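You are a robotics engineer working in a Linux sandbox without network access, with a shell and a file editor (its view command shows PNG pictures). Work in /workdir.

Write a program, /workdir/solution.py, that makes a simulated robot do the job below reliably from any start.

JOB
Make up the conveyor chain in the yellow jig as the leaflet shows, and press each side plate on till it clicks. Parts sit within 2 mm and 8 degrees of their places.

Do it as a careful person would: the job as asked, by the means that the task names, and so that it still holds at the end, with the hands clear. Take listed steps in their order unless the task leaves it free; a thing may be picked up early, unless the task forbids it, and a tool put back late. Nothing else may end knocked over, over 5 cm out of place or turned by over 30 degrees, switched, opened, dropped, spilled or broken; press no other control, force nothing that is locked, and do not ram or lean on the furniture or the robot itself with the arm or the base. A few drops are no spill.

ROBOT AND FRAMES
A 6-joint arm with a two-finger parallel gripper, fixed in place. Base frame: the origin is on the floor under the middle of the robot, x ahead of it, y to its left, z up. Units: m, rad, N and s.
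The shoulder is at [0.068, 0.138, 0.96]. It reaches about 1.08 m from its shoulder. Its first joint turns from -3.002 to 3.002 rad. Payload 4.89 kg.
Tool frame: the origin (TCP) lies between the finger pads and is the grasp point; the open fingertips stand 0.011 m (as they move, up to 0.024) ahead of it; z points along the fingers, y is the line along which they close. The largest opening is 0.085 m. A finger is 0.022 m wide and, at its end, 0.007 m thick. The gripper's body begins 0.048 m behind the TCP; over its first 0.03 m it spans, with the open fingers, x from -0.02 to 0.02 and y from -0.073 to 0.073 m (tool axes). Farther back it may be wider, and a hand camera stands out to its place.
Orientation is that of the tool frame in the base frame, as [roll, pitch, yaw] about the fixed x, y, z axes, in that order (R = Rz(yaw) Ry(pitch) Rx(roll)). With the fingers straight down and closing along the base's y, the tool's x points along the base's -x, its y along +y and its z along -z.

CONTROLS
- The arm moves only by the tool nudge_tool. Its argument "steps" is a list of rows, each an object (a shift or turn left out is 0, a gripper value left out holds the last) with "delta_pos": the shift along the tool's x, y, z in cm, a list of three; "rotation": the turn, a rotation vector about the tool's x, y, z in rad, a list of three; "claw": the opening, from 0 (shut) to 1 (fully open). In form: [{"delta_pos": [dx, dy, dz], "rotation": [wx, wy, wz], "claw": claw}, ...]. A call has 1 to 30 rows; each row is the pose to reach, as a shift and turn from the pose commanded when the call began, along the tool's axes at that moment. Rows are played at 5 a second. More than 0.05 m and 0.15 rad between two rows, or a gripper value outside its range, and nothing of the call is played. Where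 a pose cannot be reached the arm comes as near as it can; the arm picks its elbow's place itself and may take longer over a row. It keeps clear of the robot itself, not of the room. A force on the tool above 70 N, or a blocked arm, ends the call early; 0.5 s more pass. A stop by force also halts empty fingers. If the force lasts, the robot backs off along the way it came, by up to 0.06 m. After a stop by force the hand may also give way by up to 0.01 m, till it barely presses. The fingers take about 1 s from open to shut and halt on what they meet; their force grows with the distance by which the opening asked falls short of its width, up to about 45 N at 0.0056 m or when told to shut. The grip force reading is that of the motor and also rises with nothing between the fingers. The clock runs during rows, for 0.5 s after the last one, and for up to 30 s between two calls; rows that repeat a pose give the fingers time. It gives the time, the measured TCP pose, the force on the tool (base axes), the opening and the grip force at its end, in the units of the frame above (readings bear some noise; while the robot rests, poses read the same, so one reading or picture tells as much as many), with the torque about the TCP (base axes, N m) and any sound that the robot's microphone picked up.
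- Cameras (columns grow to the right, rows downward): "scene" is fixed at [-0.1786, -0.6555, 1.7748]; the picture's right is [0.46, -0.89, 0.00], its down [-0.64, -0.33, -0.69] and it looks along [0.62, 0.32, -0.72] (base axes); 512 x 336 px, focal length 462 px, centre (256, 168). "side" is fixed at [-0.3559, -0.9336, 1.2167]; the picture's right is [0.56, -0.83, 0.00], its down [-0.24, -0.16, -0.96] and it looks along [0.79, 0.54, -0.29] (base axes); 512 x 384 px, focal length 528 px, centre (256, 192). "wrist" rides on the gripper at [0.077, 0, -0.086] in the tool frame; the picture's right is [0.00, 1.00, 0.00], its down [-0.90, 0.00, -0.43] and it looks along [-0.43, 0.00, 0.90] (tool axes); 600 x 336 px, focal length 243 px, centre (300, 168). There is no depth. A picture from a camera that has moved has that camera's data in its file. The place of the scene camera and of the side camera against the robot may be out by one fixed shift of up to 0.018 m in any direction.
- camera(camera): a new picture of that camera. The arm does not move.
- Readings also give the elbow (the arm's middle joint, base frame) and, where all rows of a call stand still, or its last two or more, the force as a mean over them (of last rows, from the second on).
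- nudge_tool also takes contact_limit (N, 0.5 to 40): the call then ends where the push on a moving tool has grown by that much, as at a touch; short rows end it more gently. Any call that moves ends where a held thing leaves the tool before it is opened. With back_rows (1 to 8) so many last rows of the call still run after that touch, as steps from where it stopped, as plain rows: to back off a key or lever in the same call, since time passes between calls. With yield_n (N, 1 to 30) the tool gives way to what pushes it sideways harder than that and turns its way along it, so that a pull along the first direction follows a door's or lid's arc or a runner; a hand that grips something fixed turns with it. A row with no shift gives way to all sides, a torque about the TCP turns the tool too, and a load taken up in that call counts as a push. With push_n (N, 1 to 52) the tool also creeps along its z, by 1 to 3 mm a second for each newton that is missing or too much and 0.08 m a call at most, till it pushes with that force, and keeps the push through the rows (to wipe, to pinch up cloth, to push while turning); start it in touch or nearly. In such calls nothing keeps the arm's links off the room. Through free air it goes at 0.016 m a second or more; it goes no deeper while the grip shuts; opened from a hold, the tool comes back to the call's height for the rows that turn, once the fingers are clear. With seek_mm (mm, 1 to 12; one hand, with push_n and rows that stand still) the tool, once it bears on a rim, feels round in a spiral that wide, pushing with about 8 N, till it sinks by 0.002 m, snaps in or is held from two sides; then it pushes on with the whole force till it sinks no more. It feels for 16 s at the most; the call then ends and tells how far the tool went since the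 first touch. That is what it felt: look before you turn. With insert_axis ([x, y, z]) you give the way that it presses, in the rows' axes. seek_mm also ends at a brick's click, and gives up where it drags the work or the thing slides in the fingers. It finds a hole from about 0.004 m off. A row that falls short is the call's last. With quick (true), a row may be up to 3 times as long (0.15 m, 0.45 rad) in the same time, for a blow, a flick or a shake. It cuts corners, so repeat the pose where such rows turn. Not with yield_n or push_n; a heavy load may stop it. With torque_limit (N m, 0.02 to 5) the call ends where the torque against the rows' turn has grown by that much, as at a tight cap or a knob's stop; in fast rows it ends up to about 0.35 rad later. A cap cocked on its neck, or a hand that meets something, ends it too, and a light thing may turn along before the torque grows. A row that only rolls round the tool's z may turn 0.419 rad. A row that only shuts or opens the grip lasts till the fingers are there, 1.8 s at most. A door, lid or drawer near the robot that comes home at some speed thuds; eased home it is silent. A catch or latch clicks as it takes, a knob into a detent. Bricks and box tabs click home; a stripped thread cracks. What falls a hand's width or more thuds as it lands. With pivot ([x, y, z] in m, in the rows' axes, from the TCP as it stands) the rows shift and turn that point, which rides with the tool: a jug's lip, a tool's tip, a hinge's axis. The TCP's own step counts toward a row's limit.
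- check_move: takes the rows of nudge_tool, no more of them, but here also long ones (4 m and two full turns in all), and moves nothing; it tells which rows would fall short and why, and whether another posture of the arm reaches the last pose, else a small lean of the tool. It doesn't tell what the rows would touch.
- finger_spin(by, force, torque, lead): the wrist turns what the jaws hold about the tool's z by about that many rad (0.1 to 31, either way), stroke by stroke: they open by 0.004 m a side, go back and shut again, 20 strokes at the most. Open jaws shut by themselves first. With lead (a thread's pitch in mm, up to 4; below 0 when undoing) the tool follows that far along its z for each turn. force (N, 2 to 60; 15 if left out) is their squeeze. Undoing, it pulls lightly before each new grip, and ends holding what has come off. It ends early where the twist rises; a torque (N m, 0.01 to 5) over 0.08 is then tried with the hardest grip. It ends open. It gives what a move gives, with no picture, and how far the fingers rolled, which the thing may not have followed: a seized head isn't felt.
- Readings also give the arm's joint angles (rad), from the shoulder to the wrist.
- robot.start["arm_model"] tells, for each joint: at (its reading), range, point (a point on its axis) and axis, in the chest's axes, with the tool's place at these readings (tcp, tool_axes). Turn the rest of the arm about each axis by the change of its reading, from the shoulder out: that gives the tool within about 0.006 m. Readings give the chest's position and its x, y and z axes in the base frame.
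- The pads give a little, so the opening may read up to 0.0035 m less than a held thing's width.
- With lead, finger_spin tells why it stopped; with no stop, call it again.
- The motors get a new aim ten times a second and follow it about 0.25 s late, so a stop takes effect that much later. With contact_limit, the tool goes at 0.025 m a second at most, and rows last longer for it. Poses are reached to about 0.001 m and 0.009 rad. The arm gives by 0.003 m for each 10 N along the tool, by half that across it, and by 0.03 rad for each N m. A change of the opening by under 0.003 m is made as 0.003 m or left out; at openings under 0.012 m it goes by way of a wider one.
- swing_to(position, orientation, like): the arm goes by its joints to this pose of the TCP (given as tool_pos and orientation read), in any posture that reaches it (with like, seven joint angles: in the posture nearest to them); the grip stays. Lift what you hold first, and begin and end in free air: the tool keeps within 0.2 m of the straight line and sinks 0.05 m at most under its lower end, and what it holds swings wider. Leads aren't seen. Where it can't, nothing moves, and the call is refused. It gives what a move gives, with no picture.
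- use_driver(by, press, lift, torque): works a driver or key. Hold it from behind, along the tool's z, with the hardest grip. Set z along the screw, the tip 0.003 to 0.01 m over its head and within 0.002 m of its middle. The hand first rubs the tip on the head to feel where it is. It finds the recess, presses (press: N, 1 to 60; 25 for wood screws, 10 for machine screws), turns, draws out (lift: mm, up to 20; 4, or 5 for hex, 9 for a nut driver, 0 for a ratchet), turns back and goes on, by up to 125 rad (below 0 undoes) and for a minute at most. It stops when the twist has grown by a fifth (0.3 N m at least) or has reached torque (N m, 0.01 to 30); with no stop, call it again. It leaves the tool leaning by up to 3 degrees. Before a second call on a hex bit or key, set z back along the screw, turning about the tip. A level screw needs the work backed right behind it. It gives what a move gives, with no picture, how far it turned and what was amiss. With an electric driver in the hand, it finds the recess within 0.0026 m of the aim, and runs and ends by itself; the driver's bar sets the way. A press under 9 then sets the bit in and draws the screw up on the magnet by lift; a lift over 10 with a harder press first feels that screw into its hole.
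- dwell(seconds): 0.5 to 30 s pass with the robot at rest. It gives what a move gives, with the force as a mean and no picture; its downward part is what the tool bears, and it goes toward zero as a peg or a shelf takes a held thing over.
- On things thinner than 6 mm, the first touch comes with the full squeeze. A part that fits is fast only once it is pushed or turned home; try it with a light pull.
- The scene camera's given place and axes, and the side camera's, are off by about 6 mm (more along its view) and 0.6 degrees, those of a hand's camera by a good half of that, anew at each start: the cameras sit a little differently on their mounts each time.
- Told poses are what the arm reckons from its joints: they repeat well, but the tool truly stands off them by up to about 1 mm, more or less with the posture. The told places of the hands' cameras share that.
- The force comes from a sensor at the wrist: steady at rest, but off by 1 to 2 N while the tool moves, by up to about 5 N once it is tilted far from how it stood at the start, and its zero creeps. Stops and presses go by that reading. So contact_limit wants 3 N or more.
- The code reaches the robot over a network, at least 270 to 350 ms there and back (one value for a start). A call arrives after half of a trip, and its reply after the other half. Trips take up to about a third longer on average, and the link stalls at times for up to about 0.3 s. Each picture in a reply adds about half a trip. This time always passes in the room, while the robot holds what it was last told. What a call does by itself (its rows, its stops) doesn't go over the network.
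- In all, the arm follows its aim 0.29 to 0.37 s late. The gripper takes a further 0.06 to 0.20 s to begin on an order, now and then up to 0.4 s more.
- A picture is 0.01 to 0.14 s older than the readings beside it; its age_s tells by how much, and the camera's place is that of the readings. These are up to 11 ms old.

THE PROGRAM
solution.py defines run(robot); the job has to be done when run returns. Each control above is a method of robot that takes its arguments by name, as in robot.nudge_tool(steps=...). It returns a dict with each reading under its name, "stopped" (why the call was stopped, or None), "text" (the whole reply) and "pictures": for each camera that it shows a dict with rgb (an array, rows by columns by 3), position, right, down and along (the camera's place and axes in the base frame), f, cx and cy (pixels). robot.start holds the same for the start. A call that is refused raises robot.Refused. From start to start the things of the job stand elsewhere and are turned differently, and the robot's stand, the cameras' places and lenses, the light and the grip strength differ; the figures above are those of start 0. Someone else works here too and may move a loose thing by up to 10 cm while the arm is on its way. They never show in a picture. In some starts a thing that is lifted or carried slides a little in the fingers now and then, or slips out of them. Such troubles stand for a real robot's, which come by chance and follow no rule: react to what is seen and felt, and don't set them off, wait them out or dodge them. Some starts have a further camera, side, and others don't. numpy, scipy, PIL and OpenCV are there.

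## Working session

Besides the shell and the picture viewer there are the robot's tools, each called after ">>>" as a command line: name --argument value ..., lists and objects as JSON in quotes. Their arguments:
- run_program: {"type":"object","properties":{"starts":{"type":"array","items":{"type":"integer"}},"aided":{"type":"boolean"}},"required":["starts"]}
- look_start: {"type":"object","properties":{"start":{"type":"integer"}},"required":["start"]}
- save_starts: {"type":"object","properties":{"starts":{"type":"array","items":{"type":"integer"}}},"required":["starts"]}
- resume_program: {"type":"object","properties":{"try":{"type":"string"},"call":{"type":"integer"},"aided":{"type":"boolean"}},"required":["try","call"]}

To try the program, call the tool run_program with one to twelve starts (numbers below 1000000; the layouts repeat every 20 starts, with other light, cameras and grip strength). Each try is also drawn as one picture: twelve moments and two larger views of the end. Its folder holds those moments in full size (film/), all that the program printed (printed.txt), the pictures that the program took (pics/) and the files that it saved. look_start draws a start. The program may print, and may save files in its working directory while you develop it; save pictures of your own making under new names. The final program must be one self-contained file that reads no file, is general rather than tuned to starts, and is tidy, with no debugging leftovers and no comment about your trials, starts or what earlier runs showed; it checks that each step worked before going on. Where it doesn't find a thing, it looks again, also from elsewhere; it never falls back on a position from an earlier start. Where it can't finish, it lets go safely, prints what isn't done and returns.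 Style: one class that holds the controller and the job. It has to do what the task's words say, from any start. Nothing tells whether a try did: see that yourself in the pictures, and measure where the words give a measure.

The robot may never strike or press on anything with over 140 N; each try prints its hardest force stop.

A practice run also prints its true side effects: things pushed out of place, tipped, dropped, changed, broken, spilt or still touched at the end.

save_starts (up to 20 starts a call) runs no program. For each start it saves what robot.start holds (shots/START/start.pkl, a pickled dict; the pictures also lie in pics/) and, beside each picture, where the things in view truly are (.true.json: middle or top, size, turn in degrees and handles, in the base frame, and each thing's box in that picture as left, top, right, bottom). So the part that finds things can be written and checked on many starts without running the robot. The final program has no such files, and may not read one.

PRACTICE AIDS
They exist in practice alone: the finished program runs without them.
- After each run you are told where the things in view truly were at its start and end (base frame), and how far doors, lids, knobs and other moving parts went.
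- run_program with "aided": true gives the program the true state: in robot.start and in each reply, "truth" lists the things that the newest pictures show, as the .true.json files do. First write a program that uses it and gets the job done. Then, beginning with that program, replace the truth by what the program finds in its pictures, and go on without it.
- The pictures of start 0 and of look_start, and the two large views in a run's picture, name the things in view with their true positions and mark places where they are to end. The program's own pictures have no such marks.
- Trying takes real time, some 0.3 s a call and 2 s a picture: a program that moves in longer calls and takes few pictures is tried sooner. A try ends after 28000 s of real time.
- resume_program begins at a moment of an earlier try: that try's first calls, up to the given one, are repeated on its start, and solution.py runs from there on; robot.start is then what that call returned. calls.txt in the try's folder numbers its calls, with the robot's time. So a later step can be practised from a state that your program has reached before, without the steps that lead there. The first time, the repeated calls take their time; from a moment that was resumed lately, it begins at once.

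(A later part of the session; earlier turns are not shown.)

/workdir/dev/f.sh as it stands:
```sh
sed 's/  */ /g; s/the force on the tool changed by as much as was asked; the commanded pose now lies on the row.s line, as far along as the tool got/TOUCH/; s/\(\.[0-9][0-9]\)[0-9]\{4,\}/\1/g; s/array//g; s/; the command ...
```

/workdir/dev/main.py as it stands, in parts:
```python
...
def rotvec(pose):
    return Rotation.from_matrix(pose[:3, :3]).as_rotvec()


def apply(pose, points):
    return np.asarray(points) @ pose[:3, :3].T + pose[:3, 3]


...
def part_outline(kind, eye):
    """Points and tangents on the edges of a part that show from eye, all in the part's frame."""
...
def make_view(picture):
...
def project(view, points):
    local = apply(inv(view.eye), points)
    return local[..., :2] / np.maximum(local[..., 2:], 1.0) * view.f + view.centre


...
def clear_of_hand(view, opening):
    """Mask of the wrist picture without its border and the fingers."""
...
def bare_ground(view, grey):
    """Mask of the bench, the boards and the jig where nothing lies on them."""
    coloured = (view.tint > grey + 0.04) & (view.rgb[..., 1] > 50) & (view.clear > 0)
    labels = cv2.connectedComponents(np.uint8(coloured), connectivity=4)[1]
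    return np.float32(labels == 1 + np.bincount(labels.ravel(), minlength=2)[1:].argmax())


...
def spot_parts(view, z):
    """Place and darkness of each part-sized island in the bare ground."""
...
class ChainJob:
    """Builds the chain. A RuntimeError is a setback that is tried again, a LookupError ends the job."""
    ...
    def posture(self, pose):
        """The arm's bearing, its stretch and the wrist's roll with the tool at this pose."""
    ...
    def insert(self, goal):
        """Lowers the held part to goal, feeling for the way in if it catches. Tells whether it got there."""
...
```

>>> run_program --starts '[30,37]' --aided true

```text
start 30: the program ran to its end; ended at 670 s after 340 calls; force stops 0; side effects: none; picture: runs/009_start30/film.png
truly, at the start (base frame, m): chain jig middle [0.403, 0.728, 0.757], turned -45.0 degrees; pin link middle [0.129, 0.82, 0.775], turned -52.0 degrees; pin link middle [0.196, 0.872, 0.775], turned -52.0 degrees; pin link middle [0.263, 0.924, 0.775], turned -52.0 degrees; roller link middle [0.204, 0.67, 0.75], turned -98.0 degrees; roller link middle [0.174, 0.975, 0.762], turned -52.0 degrees; roller link middle [0.471, 0.386, 0.75], turned -174.0 degrees; roller link middle [0.658, 0.495, 0.762], turned -45.0 degrees; side plate middle [0.498, 0.47, 0.766], turned -45.0 degrees; side plate middle [0.559, 0.53, 0.766], turned -45.0 degrees; side plate middle [0.619, 0.591, 0.766], turned -45.0 degrees; parts board middle [0.59, 0.499, 0.752], turned -45.0 degrees
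truly, at the end (base frame, m): chain jig middle [0.403, 0.728, 0.757], turned -45.0 degrees; pin link middle [0.349, 0.783, 0.77], turned -45.0 degrees; pin link middle [0.457, 0.675, 0.77], turned -45.0 degrees; pin link middle [0.403, 0.729, 0.77], turned 135.0 degrees; roller link middle [0.322, 0.81, 0.768], turned -44.0 degrees; roller link middle [0.376, 0.756, 0.768], turned 135.0 degrees; roller link middle [0.484, 0.647, 0.768], turned -45.0 degrees; roller link middle [0.43, 0.702, 0.768], turned 135.0 degrees; side plate middle [0.498, 0.47, 0.766], turned -45.0 degrees; side plate middle [0.349, 0.783, 0.779], turned 135.0 degrees; side plate middle [0.619, 0.591, 0.766], turned -45.0 degrees; parts board middle [0.169, 0.908, 0.75], turned -52.0 degrees; chain leaflet middle [0.618, 0.982, 0.873], turned -52.0 degrees; parts board middle [0.59, 0.499, 0.752], turned -45.0 degrees
Trying again: the arm stopped short.
Stopped, as the arm stopped short. Not done: side plate at pitch -2, side plate at pitch 0, side plate at pitch 2.

start 37: the program ran to its end; ended at 396 s after 200 calls; force stops 0; side effects: none; picture: runs/009_start37/film.png
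truly, at the start (base frame, m): chain jig middle [0.474, 0.445, 0.757], turned -45.0 degrees; pin link middle [0.198, 0.571, 0.775], turned -51.0 degrees; pin link middle [0.265, 0.624, 0.775], turned -51.0 degrees; pin link middle [0.331, 0.677, 0.775], turned -51.0 degrees; roller link middle [0.119, 0.711, 0.757], turned -4.0 degrees; roller link middle [0.24, 0.726, 0.762], turned -51.0 degrees; roller link middle [0.495, 0.16, 0.75], turned 146.0 degrees; roller link middle [0.737, 0.204, 0.762], turned -46.0 degrees; side plate middle [0.578, 0.181, 0.766], turned -46.0 degrees; side plate middle [0.639, 0.24, 0.766], turned -46.0 degrees; side plate middle [0.699, 0.3, 0.766], turned -46.0 degrees; parts board middle [0.67, 0.208, 0.752], turned -46.0 degrees
truly, at the end (base frame, m): chain jig middle [0.474, 0.445, 0.757], turned -45.0 degrees; pin link middle [0.42, 0.5, 0.77], turned -45.0 degrees; pin link middle [0.528, 0.392, 0.77], turned -46.0 degrees; pin link middle [0.474, 0.446, 0.77], turned -44.0 degrees; roller link middle [0.555, 0.364, 0.768], turned 135.0 degrees; roller link middle [0.447, 0.473, 0.768], turned 134.0 degrees; roller link middle [0.393, 0.527, 0.768], turned -44.0 degrees; roller link middle [0.501, 0.419, 0.768], turned -45.0 degrees; side plate middle [0.578, 0.181, 0.766], turned -46.0 degrees; side plate middle [0.42, 0.5, 0.779], turned -45.0 degrees; side plate middle [0.7, 0.3, 0.766], turned -46.0 degrees; parts board middle [0.236, 0.659, 0.75], turned -51.0 degrees; chain leaflet middle [0.709, 0.657, 0.873], turned -60.0 degrees; parts board middle [0.67, 0.208, 0.752], turned -46.0 degrees
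Stopped, as the arm stopped short. Not done: side plate at pitch -2, side plate at pitch 0, side plate at pitch 2.
```

```bash
cd /workdir && sh dev/f.sh < runs/009_start30/dbg.txt | grep -v "contact_limit" | cut -c1-260; tail -5 runs/009_start30/calls.txt | cut -c1-300;  sh dev/f.sh < runs/009_start37/dbg.txt | grep -v "contact_limit" | cut -c1-260 | grep -v 'grasp\|pick\|STEP'
```

```text
rough [409.37 721.24 746.42 0. 0. -45.67]
jig [402.74 728.91 758.06 0. 0. -44.98] lens [-0.38 -1.17 4.69 0.42 0.17 0.16] 0.10 0.95 [([0.403, 0.728, 0.757], -45.0)]
STEP pin link -2 27.30
survey 11 [(-476, -227, 'd'), (-454, -275, 'd'), (249, -27, ''), (-244, -43, ''), (-95, -183, ''), (249, -113, ''), (249, 55, ''), (346, 15, 'd'), (-258, -128, ''), (-337, 13, 'd'), (-237, 41, '')]
 inspect 17 [-258. -129.] pin link [-258.5 -128.7 2.5 -0. -0. 172.8] q 0.85 ev 51.81 br 1.60 TRUE pin d=[-0.53 0.34 -1.06] yaw0.2 tilt0
 grasp cost 1.09 w 44 lean 0.00 bite 8 roll -0.66 stretch 716.23
 pick check 0.80 [-0.01 -0.14 -0.05] open 43.90
 held 19 True [ 0.31 0.27 -0. -0. -0. -0. ] open 43.90 TRUE pin d=[-1.1 0.03 -0.41] yaw0.2 tilt0
 insert True [-0.09 -0.14 0.31] [-0.4, -0.9, 3.0]
 sits 20 True 0.80 [-0.09 -0.04 -0. -0. -0. -0.12] TRUE pin d=[-0.04 0.28 -0.56] yaw-0.0 tilt0
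STEP pin link 0 81.80
 inspect 22 [-237. 42.] pin link [-237.2 39.9 2.3 -0. -0. 172.8] q 0.83 ev 48.33 br 1.42 TRUE pin d=[-0.51 0.56 -0.89] yaw0.2 tilt0
 grasp cost 1.76 w 44 lean -20.00 bite 8 roll -0.58 stretch 775.76
 pick check 0.82 [-0.1 0.27 0.02] open 43.90
 SETDOWN
 inspect 25 [ -0. -110.] pin link [ -0.7 -109.6 -17.4 -0. 0. 102. ] q 0.78 ev 42.27 br 1.39 TRUE pin d=[-0.65 -0.66 -1.15] yaw-0.1 tilt0
 grasp cost 0.49 w 44 lean 0.00 bite 8 roll -1.57 stretch 593.11
 pick check 0.78 [-0.35 -0.35 -0.08] open 43.90
 held 27 True [ 0.34 -0.61 0. -0. -0. 0.23] open 43.90 TRUE pin d=[-0.23 0.19 -1.07] yaw-0.4 tilt0
 insert True [-0.07 0.59 0.09] [-1.4, -1.0, 4.1]
 sits 28 True 0.86 [-0.31 0.65 0. 0. -0. 0.04] TRUE pin d=[ 0.13 0.25 -0.56] yaw-0.0 tilt0
STEP pin link 2 148.80
 inspect 30 [ -95. -183.] roller link [ -99. -181.9 -17.5 0. 0. 126.9] q 0.84 ev 61.77 br 0.51 TRUE rol d=[-0.19 0.1 -0.06] yaw0.1 tilt0
 inspect 32 [-245. -43.] pin link [-247.9 -44.3 2.3 -0. 0. 172.8] q 0.82 ev 47.64 br 1.52 TRUE pin d=[-0.59 0.57 -0.82] yaw0.2 tilt0
 grasp cost 0.07 w 44 lean 0.00 bite 8 roll -0.60 stretch 776.51
 pick check 0.76 [ 0.3 -0.12 -0.02] open 43.90
 held 34 True [ 0.28 -0. -0. -0. -0. 0.83] open 43.90 TRUE pin d=[-0.37 0.58 -1.35] yaw-0.8 tilt0
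 insert True [-0.22 -0.23 0.27] [-1.2, 0.2, 4.2]
 sits 35 True 0.78 [-0.1 0.19 -0. -0. 0. -0.48] TRUE pin d=[-0.41 -0.49 -0.56] yaw-1.0 tilt0
STEP roller link -3 189.00
 inspect 37 [ -99. -182.] roller link [ -98.9 -182.1 -17.9 0. 0. 126.9] q 0.83 ev 59.71 br 0.53 TRUE rol d=[-0.08 0.05 0.37] yaw0.1 tilt0
 grasp cost 1.35 w 18 lean 0.00 bite 8 roll 0.27 stretch 573.97
 pick check 0.75 [ 0.26 -0.21 -0.16] open 17.70
 held 39 True [ 0.45 0.29 -0. 0. 0. 0.77] open 17.70 TRUE rol d=[-1.06 0.12 0.45] yaw-0.6 tilt0
 insert True [-0.07 -0.25 0.08] [-1.6, -0.7, 2.7]
 sits 40 True 0.77 [ 0.15 0.17 -0. -0. 0. -0.33] TRUE rol d=[ 0.58 -0.42 0.44] yaw-0.0 tilt0
STEP roller link -1 220.90
 inspect 42 [-337. 13.] roller link [-336. 11.4 -5.5 -0. -0. 172.6] q 0.77 ev 45.66 br 0.36 TRUE rol d=[-0.13 -0.99 -0.1 ] yaw0.4 tilt0
 grasp cost 2.47 w 60 lean -30.00 bite 6.35 roll -0.68 stretch 794.75
 pick check 0.77 [0.3 0.49 0.11] open 60.00
 SETDOWN
 inspect 45 [ 0. -110.] roller link [ -0.7 -109.5 -18. 0. -0. 102. ] q 0.82 ev 57.08 br 0.42 TRUE rol d=[-0.73 -0.67 0.39] yaw0.0 tilt0
 grasp cost 0.17 w 18 lean 0.00 bite 8 roll 0.00 stretch 592.62
 pick check 0.80 [0.16 0.08 0.25] open 17.70
 held 47 True [ 0.3 0.44 -0. -0. 0. 0.23] open 17.70 TRUE rol d=[-0.73 0.04 -0.27] yaw-0.3 tilt0
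 insert True [-0.28 0.01 -0.05] [-1.2, -1.2, 2.0]
 sits 48 True 0.75 [ 0.21 0.04 -0. 0. 0. 0.1 ] TRUE rol d=[0.04 0.26 0.44] yaw-0.0 tilt0
STEP roller link 1 285.50
 inspect 50 [346. 15.] roller link [ 345.1 15. -6. -0. -0. -179.8] q 0.75 ev 44.42 br 0.39 TRUE rol d=[-0.8 0.06 0.44] yaw-0.2 tilt0
 grasp cost 0.34 w 18 lean 0.00 bite 8 roll -1.30 stretch 667.25
 pick check 0.75 [ 0.09 -0.01 -0.19] open 17.70
 held 52 True [-0.33 -0.33 0. 0. 0. 0.1 ] open 17.70 TRUE rol d=[ 0.2 -0.29 0.01] yaw-0.2 tilt0
 insert True [-0.04 0.15 0.09] [-0.3, 0.0, 2.6]
 sits 53 True 0.72 [-0.27 0.36 0. 0. 0. 0.18] TRUE rol d=[0.21 0.23 0.44] yaw-0.0 tilt0
STEP roller link 3 320.10
 inspect 55 [-476. -228.] NONE
 inspect 57 [-455. -276.] NONE
 inspect 59 [ 249. -114.] side plate [ 249.9 -115. 6.9 -0. -0. -180. ] q 0.94 ev 45.74 br 1.38 TRUE sid d=[-0.52 0.82 -0.45] yaw-0.1 tilt0
 inspect 61 [249. -28.] side plate [ 249.9 -29.9 5.9 -0. 0. -179.9] q 0.97 ev 48.52 br 1.29 TRUE sid d=[-1.19 0.39 0.54] yaw-0.1 tilt0
 inspect 63 [249. 56.] side plate [ 250. 55.1 6. -0. 0. -179.9] q 0.93 ev 44.32 br 1.25 TRUE sid d=[-0.5 -0.22 0.43] yaw-0.1 tilt0
survey 8 [(-255, -129, ''), (-245, -44, ''), (-483, -238, 'd'), (-455, -265, 'd'), (249, -27, ''), (249, -113, ''), (249, 55, ''), (-235, 38, '')]
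 inspect 71 [-455. -265.] NONE
 inspect 73 [-483. -238.] NONE
 inspect 75 [-256. -129.] NONE
 inspect 77 [-245. -44.] NONE
 inspect 79 [-236. 38.] NONE
 inspect 81 [249. 56.] side plate [ 250. 55. 6.3 -0. -0. -179.9] q 0.94 ev 45.35 br 1.24 TRUE sid d=[-0.46 -0.28 0.14] yaw-0.1 tilt0
 inspect 83 [249. -27.] side plate [ 249.8 -30.2 6.7 -0. -0. -179.9] q 0.93 ev 45.19 br 1.28 TRUE sid d=[-1.37 0.1 -0.27] yaw-0.1 tilt0
 inspect 85 [ 249. -113.] side plate [ 250.1 -114.8 6.4 -0. 0. -180. ] q 0.95 ev 46.63 br 1.37 TRUE sid d=[-0.31 1.01 0.09] yaw-0.1 tilt0
survey 7 [(-526, -244, 'd'), (248, -27, ''), (-246, -45, ''), (248, -114, ''), (248, 55, ''), (-257, -128, ''), (-235, 38, '')]
 inspect 93 [-527. -244.] NONE
 inspect 95 [-258. -129.] NONE
 inspect 97 [-247. -45.] NONE
 inspect 99 [-236. 39.] NONE
 inspect 101 [248. 55.] side plate [ 250.1 54.9 6.5 -0. -0. -180. ] q 0.94 ev 45.54 br 1.26 TRUE sid d=[-0.37 -0.45 -0.09] yaw-0.1 tilt0
 inspect 103 [249. -28.] side plate [250. -30.1 6.5 0. 0. 180. ] q 0.95 ev 46.64 br 1.28 TRUE sid d=[-1.1 0.15 -0.07] yaw-0.0 tilt0
 inspect 105 [ 248. -114.] side plate [ 250.1 -114.9 6.6 -0. -0. -179.9] q 0.96 ev 48.00 br 1.38 TRUE sid d=[-0.33 0.89 -0.11] yaw-0.1 tilt0
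survey 10 [(-550, -342, 'd'), (-490, -334, 'd'), (-472, -291, 'd'), (249, -112, ''), (-254, -129, ''), (250, 56, ''), (288, -195, 'd'), (-236, 38, ''), (250, -29, ''), (-243, -45, '')]
 inspect 113 [-472. -292.] NONE
 SETBACK RuntimeError('the arm stopped short')
 inspect 115 [-550. -342.] NONE
 inspect 117 [ 289. -195.] roller link [ 290.2 -194. -17.9 0. -0. 51.2] q 0.76 ev 47.49 br 0.47 TRUE rol d=[ 0. -0.55 0.3 ] yaw-0.2 tilt0
 grasp cost 2.03 w 18 lean 0.00 bite 8 roll -0.41 stretch 450.51
 pick check 0.72 [0.02 0.1 0.1 ] open 17.70
 held 119 True [-0.25 0.21 0. 0. -0. -0.16] open 17.70 TRUE rol d=[-0.13 0.13 -0.55] yaw0.3 tilt0
 insert True [ 0.81 -0.31 0.04] [-0.8, -1.4, 2.9]
 sits 120 True 0.77 [ 0.18 0.02 -0. 0. -0. -0.05] TRUE rol d=[ 1.08 -0.5 0.44] yaw-0.0 tilt0
STEP side plate -2 618.70
 inspect 122 [250. -30.] side plate [ 250.1 -30. 6.4 -0. -0. -180. ] q 0.95 ev 47.19 br 1.29 TRUE sid d=[-1.04 0.3 0. ] yaw-0.0 tilt0
 grasp cost 0.40 w 18 lean 0.00 bite 3 roll -1.42 stretch 619.64
 pick check 0.97 [-0.31 -0.14 -0. ] open 17.90
 held 124 True [-0.68 -0.23 0. 0. 0. -0.19] open 17.90 TRUE sid d=[ 0.31 -0.43 -0.1 ] yaw0.4 tilt0
 insert True [ 0.02 -0.04 -0.06] [-0.9, -0.7, 4.5]
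 sits 125 True 0.90 [ 0.1 0.43 0. -0. 0. -0.01] TRUE sid d=[-0.04 0.28 -0.86] yaw-0.0 tilt0
 call 662.60 {'push_n': 15} None None [-2.2, -4.0, 15.2] 
 call 664.50 {'push_n': 30} None snap [-4.7, -6.8, 29.5] 
336 660.6 s nudge_tool
337 662.6 s nudge_tool
338 664.5 s nudge_tool
339 666.5 s nudge_tool
340 669.5 s nudge_tool
rough [472.43 449.87 757.8 0. 0. -45.01]
jig [473.35 445.61 758.05 0. 0. -44.93] lens [-2.39 -1.19 -0.23 -0.07 -0.31 -0.06] 0.08 0.96 [([0.474, 0.445, 0.757], -45.0)]
survey 11 [(211, -187, 'd'), (-219, -118, 'd'), (-434, -59, 'd'), (261, -26, ''), (358, 15, 'd'), (-282, -105, ''), (-364, 33, 'd'), (260, -112, ''), (-264, 62, ''), (262, 57, ''), (-273, -21, '')]
 inspect 17 [-283. -106.] pin link [-283.1 -105.7 2. -0. 0. 174. ] q 0.83 ev 48.90 br 1.50 TRUE pin d=[ 0.35 0. -0.55] yaw-0.1 tilt0
 held 19 True [ 0.19 -0.01 -0. -0. 0. 0. ] open 44.10 TRUE pin d=[-0.43 0.68 -0.64] yaw-0.2 tilt0
 insert True [ 0.16 0.57 -0.4 ] [-0.7, -0.6, 2.7]
 sits 20 True 0.80 [ 0.15 0.35 -0. -0. 0. 0.33] TRUE pin d=[ 0.72 0.11 -0.55] yaw-0.1 tilt0
 inspect 22 [-265. 63.] pin link [-265. 63.4 1.9 -0. 0. 173.7] q 0.82 ev 48.12 br 1.45 TRUE pin d=[-0.85 0.01 -0.48] yaw0.3 tilt0
 held 24 True [ 0.07 -0.32 -0. -0. -0. 0.47] open 44.10 TRUE pin d=[-0.3 0.2 0.21] yaw-0.4 tilt0
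 insert True [ 0.07 0.58 -0.37] [-1.0, -1.3, 4.7]
 sits 25 True 0.83 [-0.09 0.4 -0. 0. 0. 0.26] TRUE pin d=[ 0.19 0.73 -0.55] yaw-0.1 tilt0
 inspect 27 [261. -26.] side plate [261.7 -28.4 6.3 0. 0. 179.5] q 0.94 ev 46.10 br 1.16 TRUE sid d=[-0.81 0.13 0.2 ] yaw-0.6 tilt0
 inspect 29 [262. 57.] side plate [262.6 56.6 5.9 0. 0. 179.5] q 0.96 ev 47.73 br 1.20 TRUE sid d=[0.01 0.32 0.51] yaw-0.6 tilt0
 inspect 31 [ 261. -112.] side plate [ 260.9 -113.3 6.4 0. 0. 179.5] q 0.94 ev 46.05 br 1.27 TRUE sid d=[-0.08 0.12 0. ] yaw-0.6 tilt0
 inspect 33 [-274. -22.] pin link [-274.1 -21.1 1.9 -0. 0. 173.8] q 0.81 ev 46.09 br 1.42 TRUE pin d=[-0.6 -0.27 -0.43] yaw0.1 tilt0
 held 35 True [ 0.07 0.18 -0. -0. -0. -0.06] open 44.10 TRUE pin d=[-0.48 0.31 -0.45] yaw-0.0 tilt0
 insert True [-0.33 0.23 -0.31] [-0.6, 0.7, 3.3]
 sits 36 True 0.83 [-0.43 0.28 0. -0. 0. 0.33] TRUE pin d=[-0.35 -0.07 -0.55] yaw-0.1 tilt0
 inspect 38 [ 211. -188.] roller link [ 216.9 -187. -18.1 0. -0. -168.6] q 0.82 ev 55.81 br 0.45 TRUE rol d=[-0.16 -0.04 0.53] yaw-0.5 tilt0
 held 40 True [-0.62 -0.2 0. 0. -0. 0. ] open 17.70 TRUE rol d=[ 1.14 -0.1 0.36] yaw-0.1 tilt0
 insert True [-0.42 0.46 0.02] [-0.6, -0.9, 2.7]
 sits 41 True 0.77 [-0.08 0.45 0. -0. 0. 0.34] TRUE rol d=[-0.07 0.86 0.45] yaw-0.1 tilt0
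 inspect 43 [-219. -119.] NONE
 inspect 45 [-364. 34.] roller link [-363.7 33.6 -6. 0. -0. 174. ] q 0.81 ev 56.24 br 0.31 TRUE rol d=[-0.51 -0.11 0.41] yaw-0.1 tilt0
 held 47 True [ 0.14 0.17 -0. -0. 0. -0.02] open 17.70 TRUE rol d=[-0.52 -0.37 0.14] yaw-0.2 tilt0
 insert True [-0.18 -0.03 0.04] [-0.7, -1.4, 4.0]
 sits 48 True 0.79 [-0.74 -0.09 -0. -0. -0. 0.01] TRUE rol d=[-0.61 0.07 0.45] yaw-0.1 tilt0
 inspect 50 [358. 16.] roller link [357.2 15.7 -6.1 -0. -0. 179.3] q 0.75 ev 45.34 br 0.32 TRUE rol d=[-0.81 -0.22 0.54] yaw-0.4 tilt0
 held 52 True [-1.2 -0.06 -0. 0. -0. 0.23] open 17.70 TRUE rol d=[ 0.24 -0.05 0.71] yaw-0.1 tilt0
 insert True [-0.14 0.28 -0.39] [-0.1, -1.2, 3.7]
 sits 53 True 0.75 [-0.97 0.61 -0. -0. -0. -0.17] TRUE rol d=[-1.15 0.69 0.45] yaw-0.1 tilt0
 inspect 55 [-435. -59.] roller link [-434.7 -63.3 -10.4 -14.4 -18.6 39.2] q 0.73 ev 38.27 br 0.18 TRUE rol d=[-0.08 -0.36 0.51] yaw-0.9 tilt21
 held 57 True [-0.41 0.05 0. -0. -0. 0.17] open 17.70 TRUE rol d=[0.23 0.33 0.78] yaw-0.2 tilt3
 call 341.00 {'push_n': 12, 'seek_mm': 2} stopped in row 3: it sank and None [-0.3, -0.4, 1.8] ['the tool went since the first touch: [-0.0002, 0.0004, -0.0085]', 'stopped in row 3: it sank and bears again, or is held from two sides; the commanded pose is now 
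 insert True [ 1.04 -0.21 -0.95] [-0.3, -0.4, 1.8]
 sits 58 True 0.78 [ 0.71 0.07 -0. -0. 0. -0.24] TRUE rol d=[ 1.14 -0.11 0.45] yaw-0.1 tilt0
 inspect 60 [262. -28.] side plate [261.8 -28.2 6.2 0. 0. 179.5] q 0.96 ev 47.77 br 1.15 TRUE sid d=[-0.67 0.37 0.21] yaw-0.6 tilt0
 held 62 True [-0.54 0.04 -0. 0. 0. 0.31] open 18.10 TRUE sid d=[ 0.09 -0.29 -0.24] yaw-0.4 tilt0
 insert True [ 0.6 -0.25 -0.15] [-0.7, -0.9, 4.7]
 sits 63 True 0.85 [ 0.05 0.04 -0. -0. 0. -0.31] TRUE sid d=[ 0.72 0.11 -0.85] yaw-0.1 tilt0
 call 388.60 {'push_n': 15} None None [-2.4, -2.2, 15.5] 
 call 390.60 {'push_n': 30} None snap [-4.7, -3.9, 30.3] 
```

```bash
cd /workdir && cat > dev/dd.py <<'E'
import sys,pickle,glob; sys.path.insert(0,'/workdir/dev')
from main import *
np.set_printoptions(precision=2,suppress=True,linewidth=220)
def six(T): return np.r_[T[:3,3],np.degrees(rotvec(T))]
def load(r): return pickle.load(open(glob.glob(f'/workdir/runs/{r}/data.pkl')[0],'rb'))
def mk(d):
    v=make_view(d['pic']); v.eye=d['eye']; v.tool=d['tool']; v.clear=clear_of_hand(v,d['opening'])
    if d['grey'] is not None: v.ground=bare_ground(v,d['grey'])
    return v
def bgr(v): return np.uint8(v.rgb[...,::-1]).copy()
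def sheet(ims,cols,sc=1,out='/workdir/dev/a.png'):
    ims=list(ims)
    while len(ims)%cols: ims.append(ims[0]*0)
    cv2.imwrite(out,cv2.resize(np.vstack([np.hstack(ims[i:i+cols]) for i in range(0,len(ims),cols)]),None,fx=sc,fy=sc,interpolation=cv2.INTER_AREA if sc<1 else cv2.INTER_CUBIC))
def surv(d):
    v=mk(d); im=bgr(v); cv2.drawContours(im,cv2.findContours(np.uint8(v.ground),cv2.RETR_LIST,1)[0],-1,(255,0,255),1)
    for p,k in spot_parts(v,d['jig'][2,3]+4): cv2.circle(im,tuple(np.int32(project(v,p))),8,(0,0,255),2)
    return im
def zoom(d,parts=(),at=None,w=200,h=150,sc=3,text=''):
    v=mk(d); c=np.int32(project(v,at)) if at is not None else np.array([300,168]); o=np.clip(c-(w//2,h//2),0,(600-w,336-h))
    im=cv2.resize(bgr(v)[o[1]:o[1]+h,o[0]:o[0]+w],None,fx=sc,fy=sc,interpolation=cv2.INTER_CUBIC)
    for (k,P),col in zip(parts,[(0,0,255),(255,255,0),(0,255,0)]):
        for u in project(v,apply(P,part_outline(k,(inv(P)@v.eye)[:3,3])[0])): cv2.circle(im,tuple(np.int32((u-o+.5)*sc)),1,col,-1)
    cv2.putText(im,text,(5,20),0,.6,(255,0,255),2); return im
E
python - <<'E'
import sys; sys.path.insert(0,'dev')
from dd import *
D=load('009_start30'); E=load('009_start37')
sheet([surv(d) for d in D[10:16]+E[10:16]],3)
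E
```

```text
(no output)
```

View /workdir/dev/a.png

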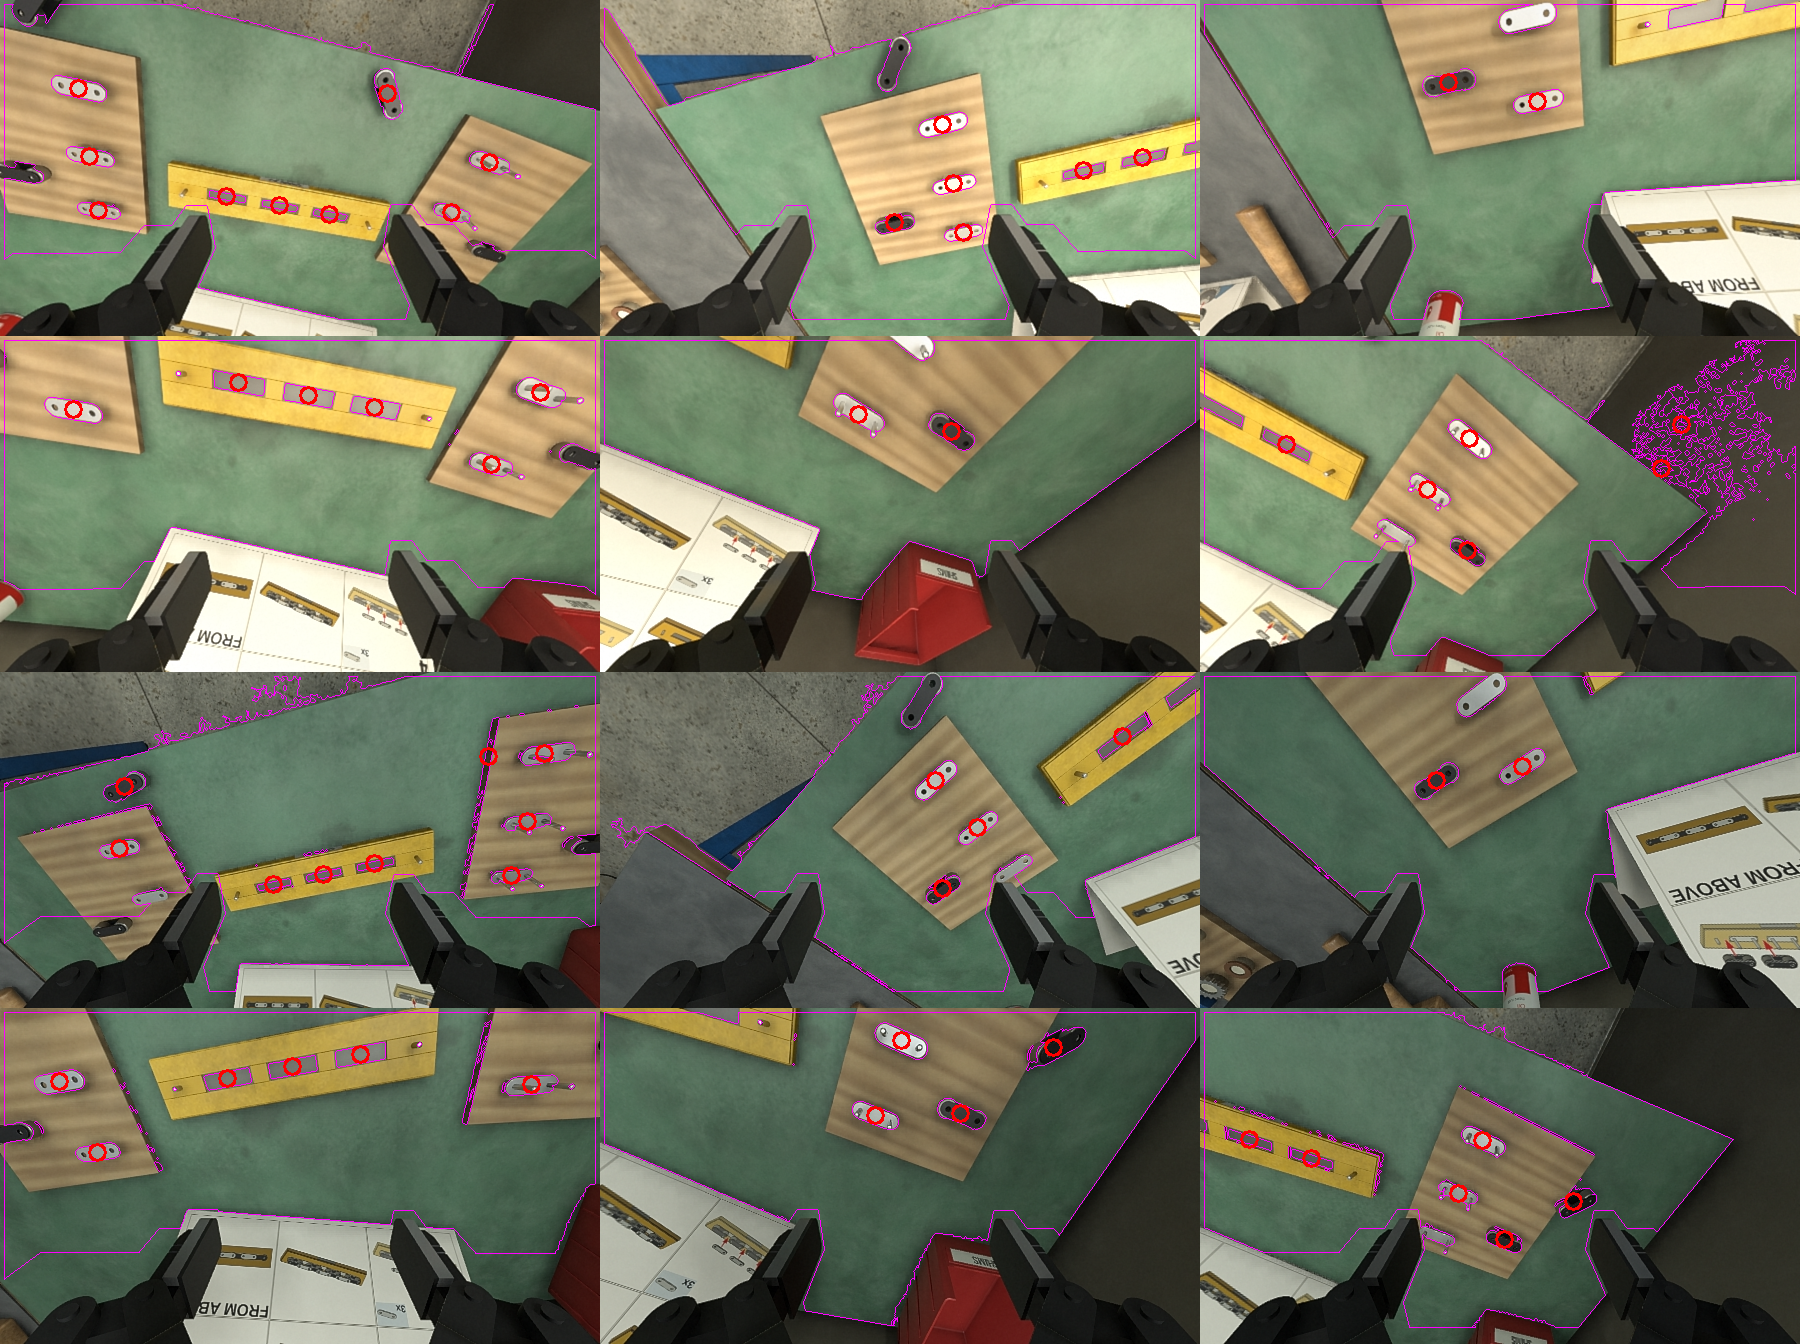

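```bash
cd /workdir && python - <<'E'
import sys; sys.path.insert(0,'dev')
from dd import *
D=load('009_start30')
for i in range(112,117): print(i,D[i]['t'],six(D[i]['tool']))
E
awk '$2>530 && $2<580' runs/009_start30/calls.txt | cut -c1-200 | tr '\n' ';'; ls runs/009_start30/film
```

```text
112 566.7 [-137.63  854.35  841.6  -167.49   65.61   -0.27]
113 570.3 [-137.54  854.35  842.1    78.01 -162.13    0.18]
114 575.7 [-226.1   867.77  842.09  -84.75  156.39    8.76]
115 579.7 [-226.65  867.74  842.96 -165.9    55.45    4.07]
116 588.1 [ 468.19  386.22  843.48  106.3  -145.15   -0.01]
269 530.9 s nudge_tool;270 531.2 s camera;271 535.7 s nudge_tool;272 536.0 s camera;273 539.4 s nudge_tool;274 539.6 s camera;275 545.3 s nudge_tool;276 549.0 s nudge_tool;277 549.3 s camera;278 552.4 s nudge_tool;279 552.7 s camera;280 555.0 s nudge_tool;281 555.3 s camera;282 558.4 s nudge_tool;283 558.7 s camera;284 561.4 s nudge_tool;285 561.7 s camera;286 563.8 s nudge_tool;287 564.1 s camera;288 566.7 s nudge_tool;289 567.0 s camera;290 570.3 s nudge_tool;291 570.6 s camera;292 574.4 s nudge_tool;293 575.7 s nudge_tool;294 576.0 s camera;295 579.7 s nudge_tool;00_0s.png
01_25s.png
02_63s.png
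03_90s.png
04_120s.png
05_153s.png
06_218s.png
07_270s.png
08_338s.png
09_420s.png
10_588s.png
11_670s.png
```

```bash
cd /workdir && cat dev/main.py > solution.py && cat >> solution.py <<'E'
def run(robot):
    print(robot.start['text']); J=ChainJob(robot); print(J.posture(J.aim))
E
```

```text
(no output)
```

>>> resume_program --try "009_start30" --call 292

```text
start 30: the program ran to its end; ended at 575 s after 0 calls; force stops 0; side effects: none; picture: runs/010_start30/film.png
truly, at the start (base frame, m): chain jig middle [0.403, 0.728, 0.757], turned -45.0 degrees; pin link middle [0.129, 0.82, 0.775], turned -52.0 degrees; pin link middle [0.196, 0.872, 0.775], turned -52.0 degrees; pin link middle [0.263, 0.924, 0.775], turned -52.0 degrees; roller link middle [0.204, 0.67, 0.75], turned -98.0 degrees; roller link middle [0.174, 0.975, 0.762], turned -52.0 degrees; roller link middle [0.471, 0.386, 0.75], turned -174.0 degrees; roller link middle [0.658, 0.495, 0.762], turned -45.0 degrees; side plate middle [0.498, 0.47, 0.766], turned -45.0 degrees; side plate middle [0.559, 0.53, 0.766], turned -45.0 degrees; side plate middle [0.619, 0.591, 0.766], turned -45.0 degrees; parts board middle [0.59, 0.499, 0.752], turned -45.0 degrees
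truly, at the end (base frame, m): chain jig middle [0.403, 0.728, 0.757], turned -45.0 degrees; pin link middle [0.349, 0.782, 0.77], turned -45.0 degrees; pin link middle [0.456, 0.675, 0.77], turned -46.0 degrees; pin link middle [0.403, 0.729, 0.77], turned 135.0 degrees; roller link middle [0.322, 0.809, 0.768], turned -45.0 degrees; roller link middle [0.376, 0.756, 0.768], turned 135.0 degrees; roller link middle [0.471, 0.386, 0.75], turned -174.0 degrees; roller link middle [0.43, 0.702, 0.768], turned 135.0 degrees; side plate middle [0.498, 0.47, 0.766], turned -45.0 degrees; side plate middle [0.559, 0.53, 0.766], turned -45.0 degrees; side plate middle [0.619, 0.591, 0.766], turned -45.0 degrees; parts board middle [0.169, 0.908, 0.75], turned -52.0 degrees
time_s: 574.4
tool_pos: [-0.1801, 0.8362, 0.8413]
orientation: [-3.14, -0.002, -2.19]
contact_force: [-0.6, -0.5, 0.0]
wrist_torque: [0.08, -0.07, -0.02]
opening: 0.0849
gripper_force: 0.0
joint angles: [1.696, 1.084, 0.0, 0.679, 1.759, 1.571, 0.745]
elbow: [0.006, 0.3722, 1.1591]
joints allow a turn about the tool's z of: [2.269, -3.665]
chest position: [-0.0001, 0.0002, 0.9599]
chest axes: [[1.0, 0.0001, 0.0], [-0.0001, 1.0, 0.0], [0.0, 0.0, 1.0]]
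namespace(bearing=np.float64(1.695627764726589), side=array([-0.99221867, -0.12450748,  0.        ]), stretch=np.float64(769.9878800485642), roll=np.float64(-0.7440332854763297))
```

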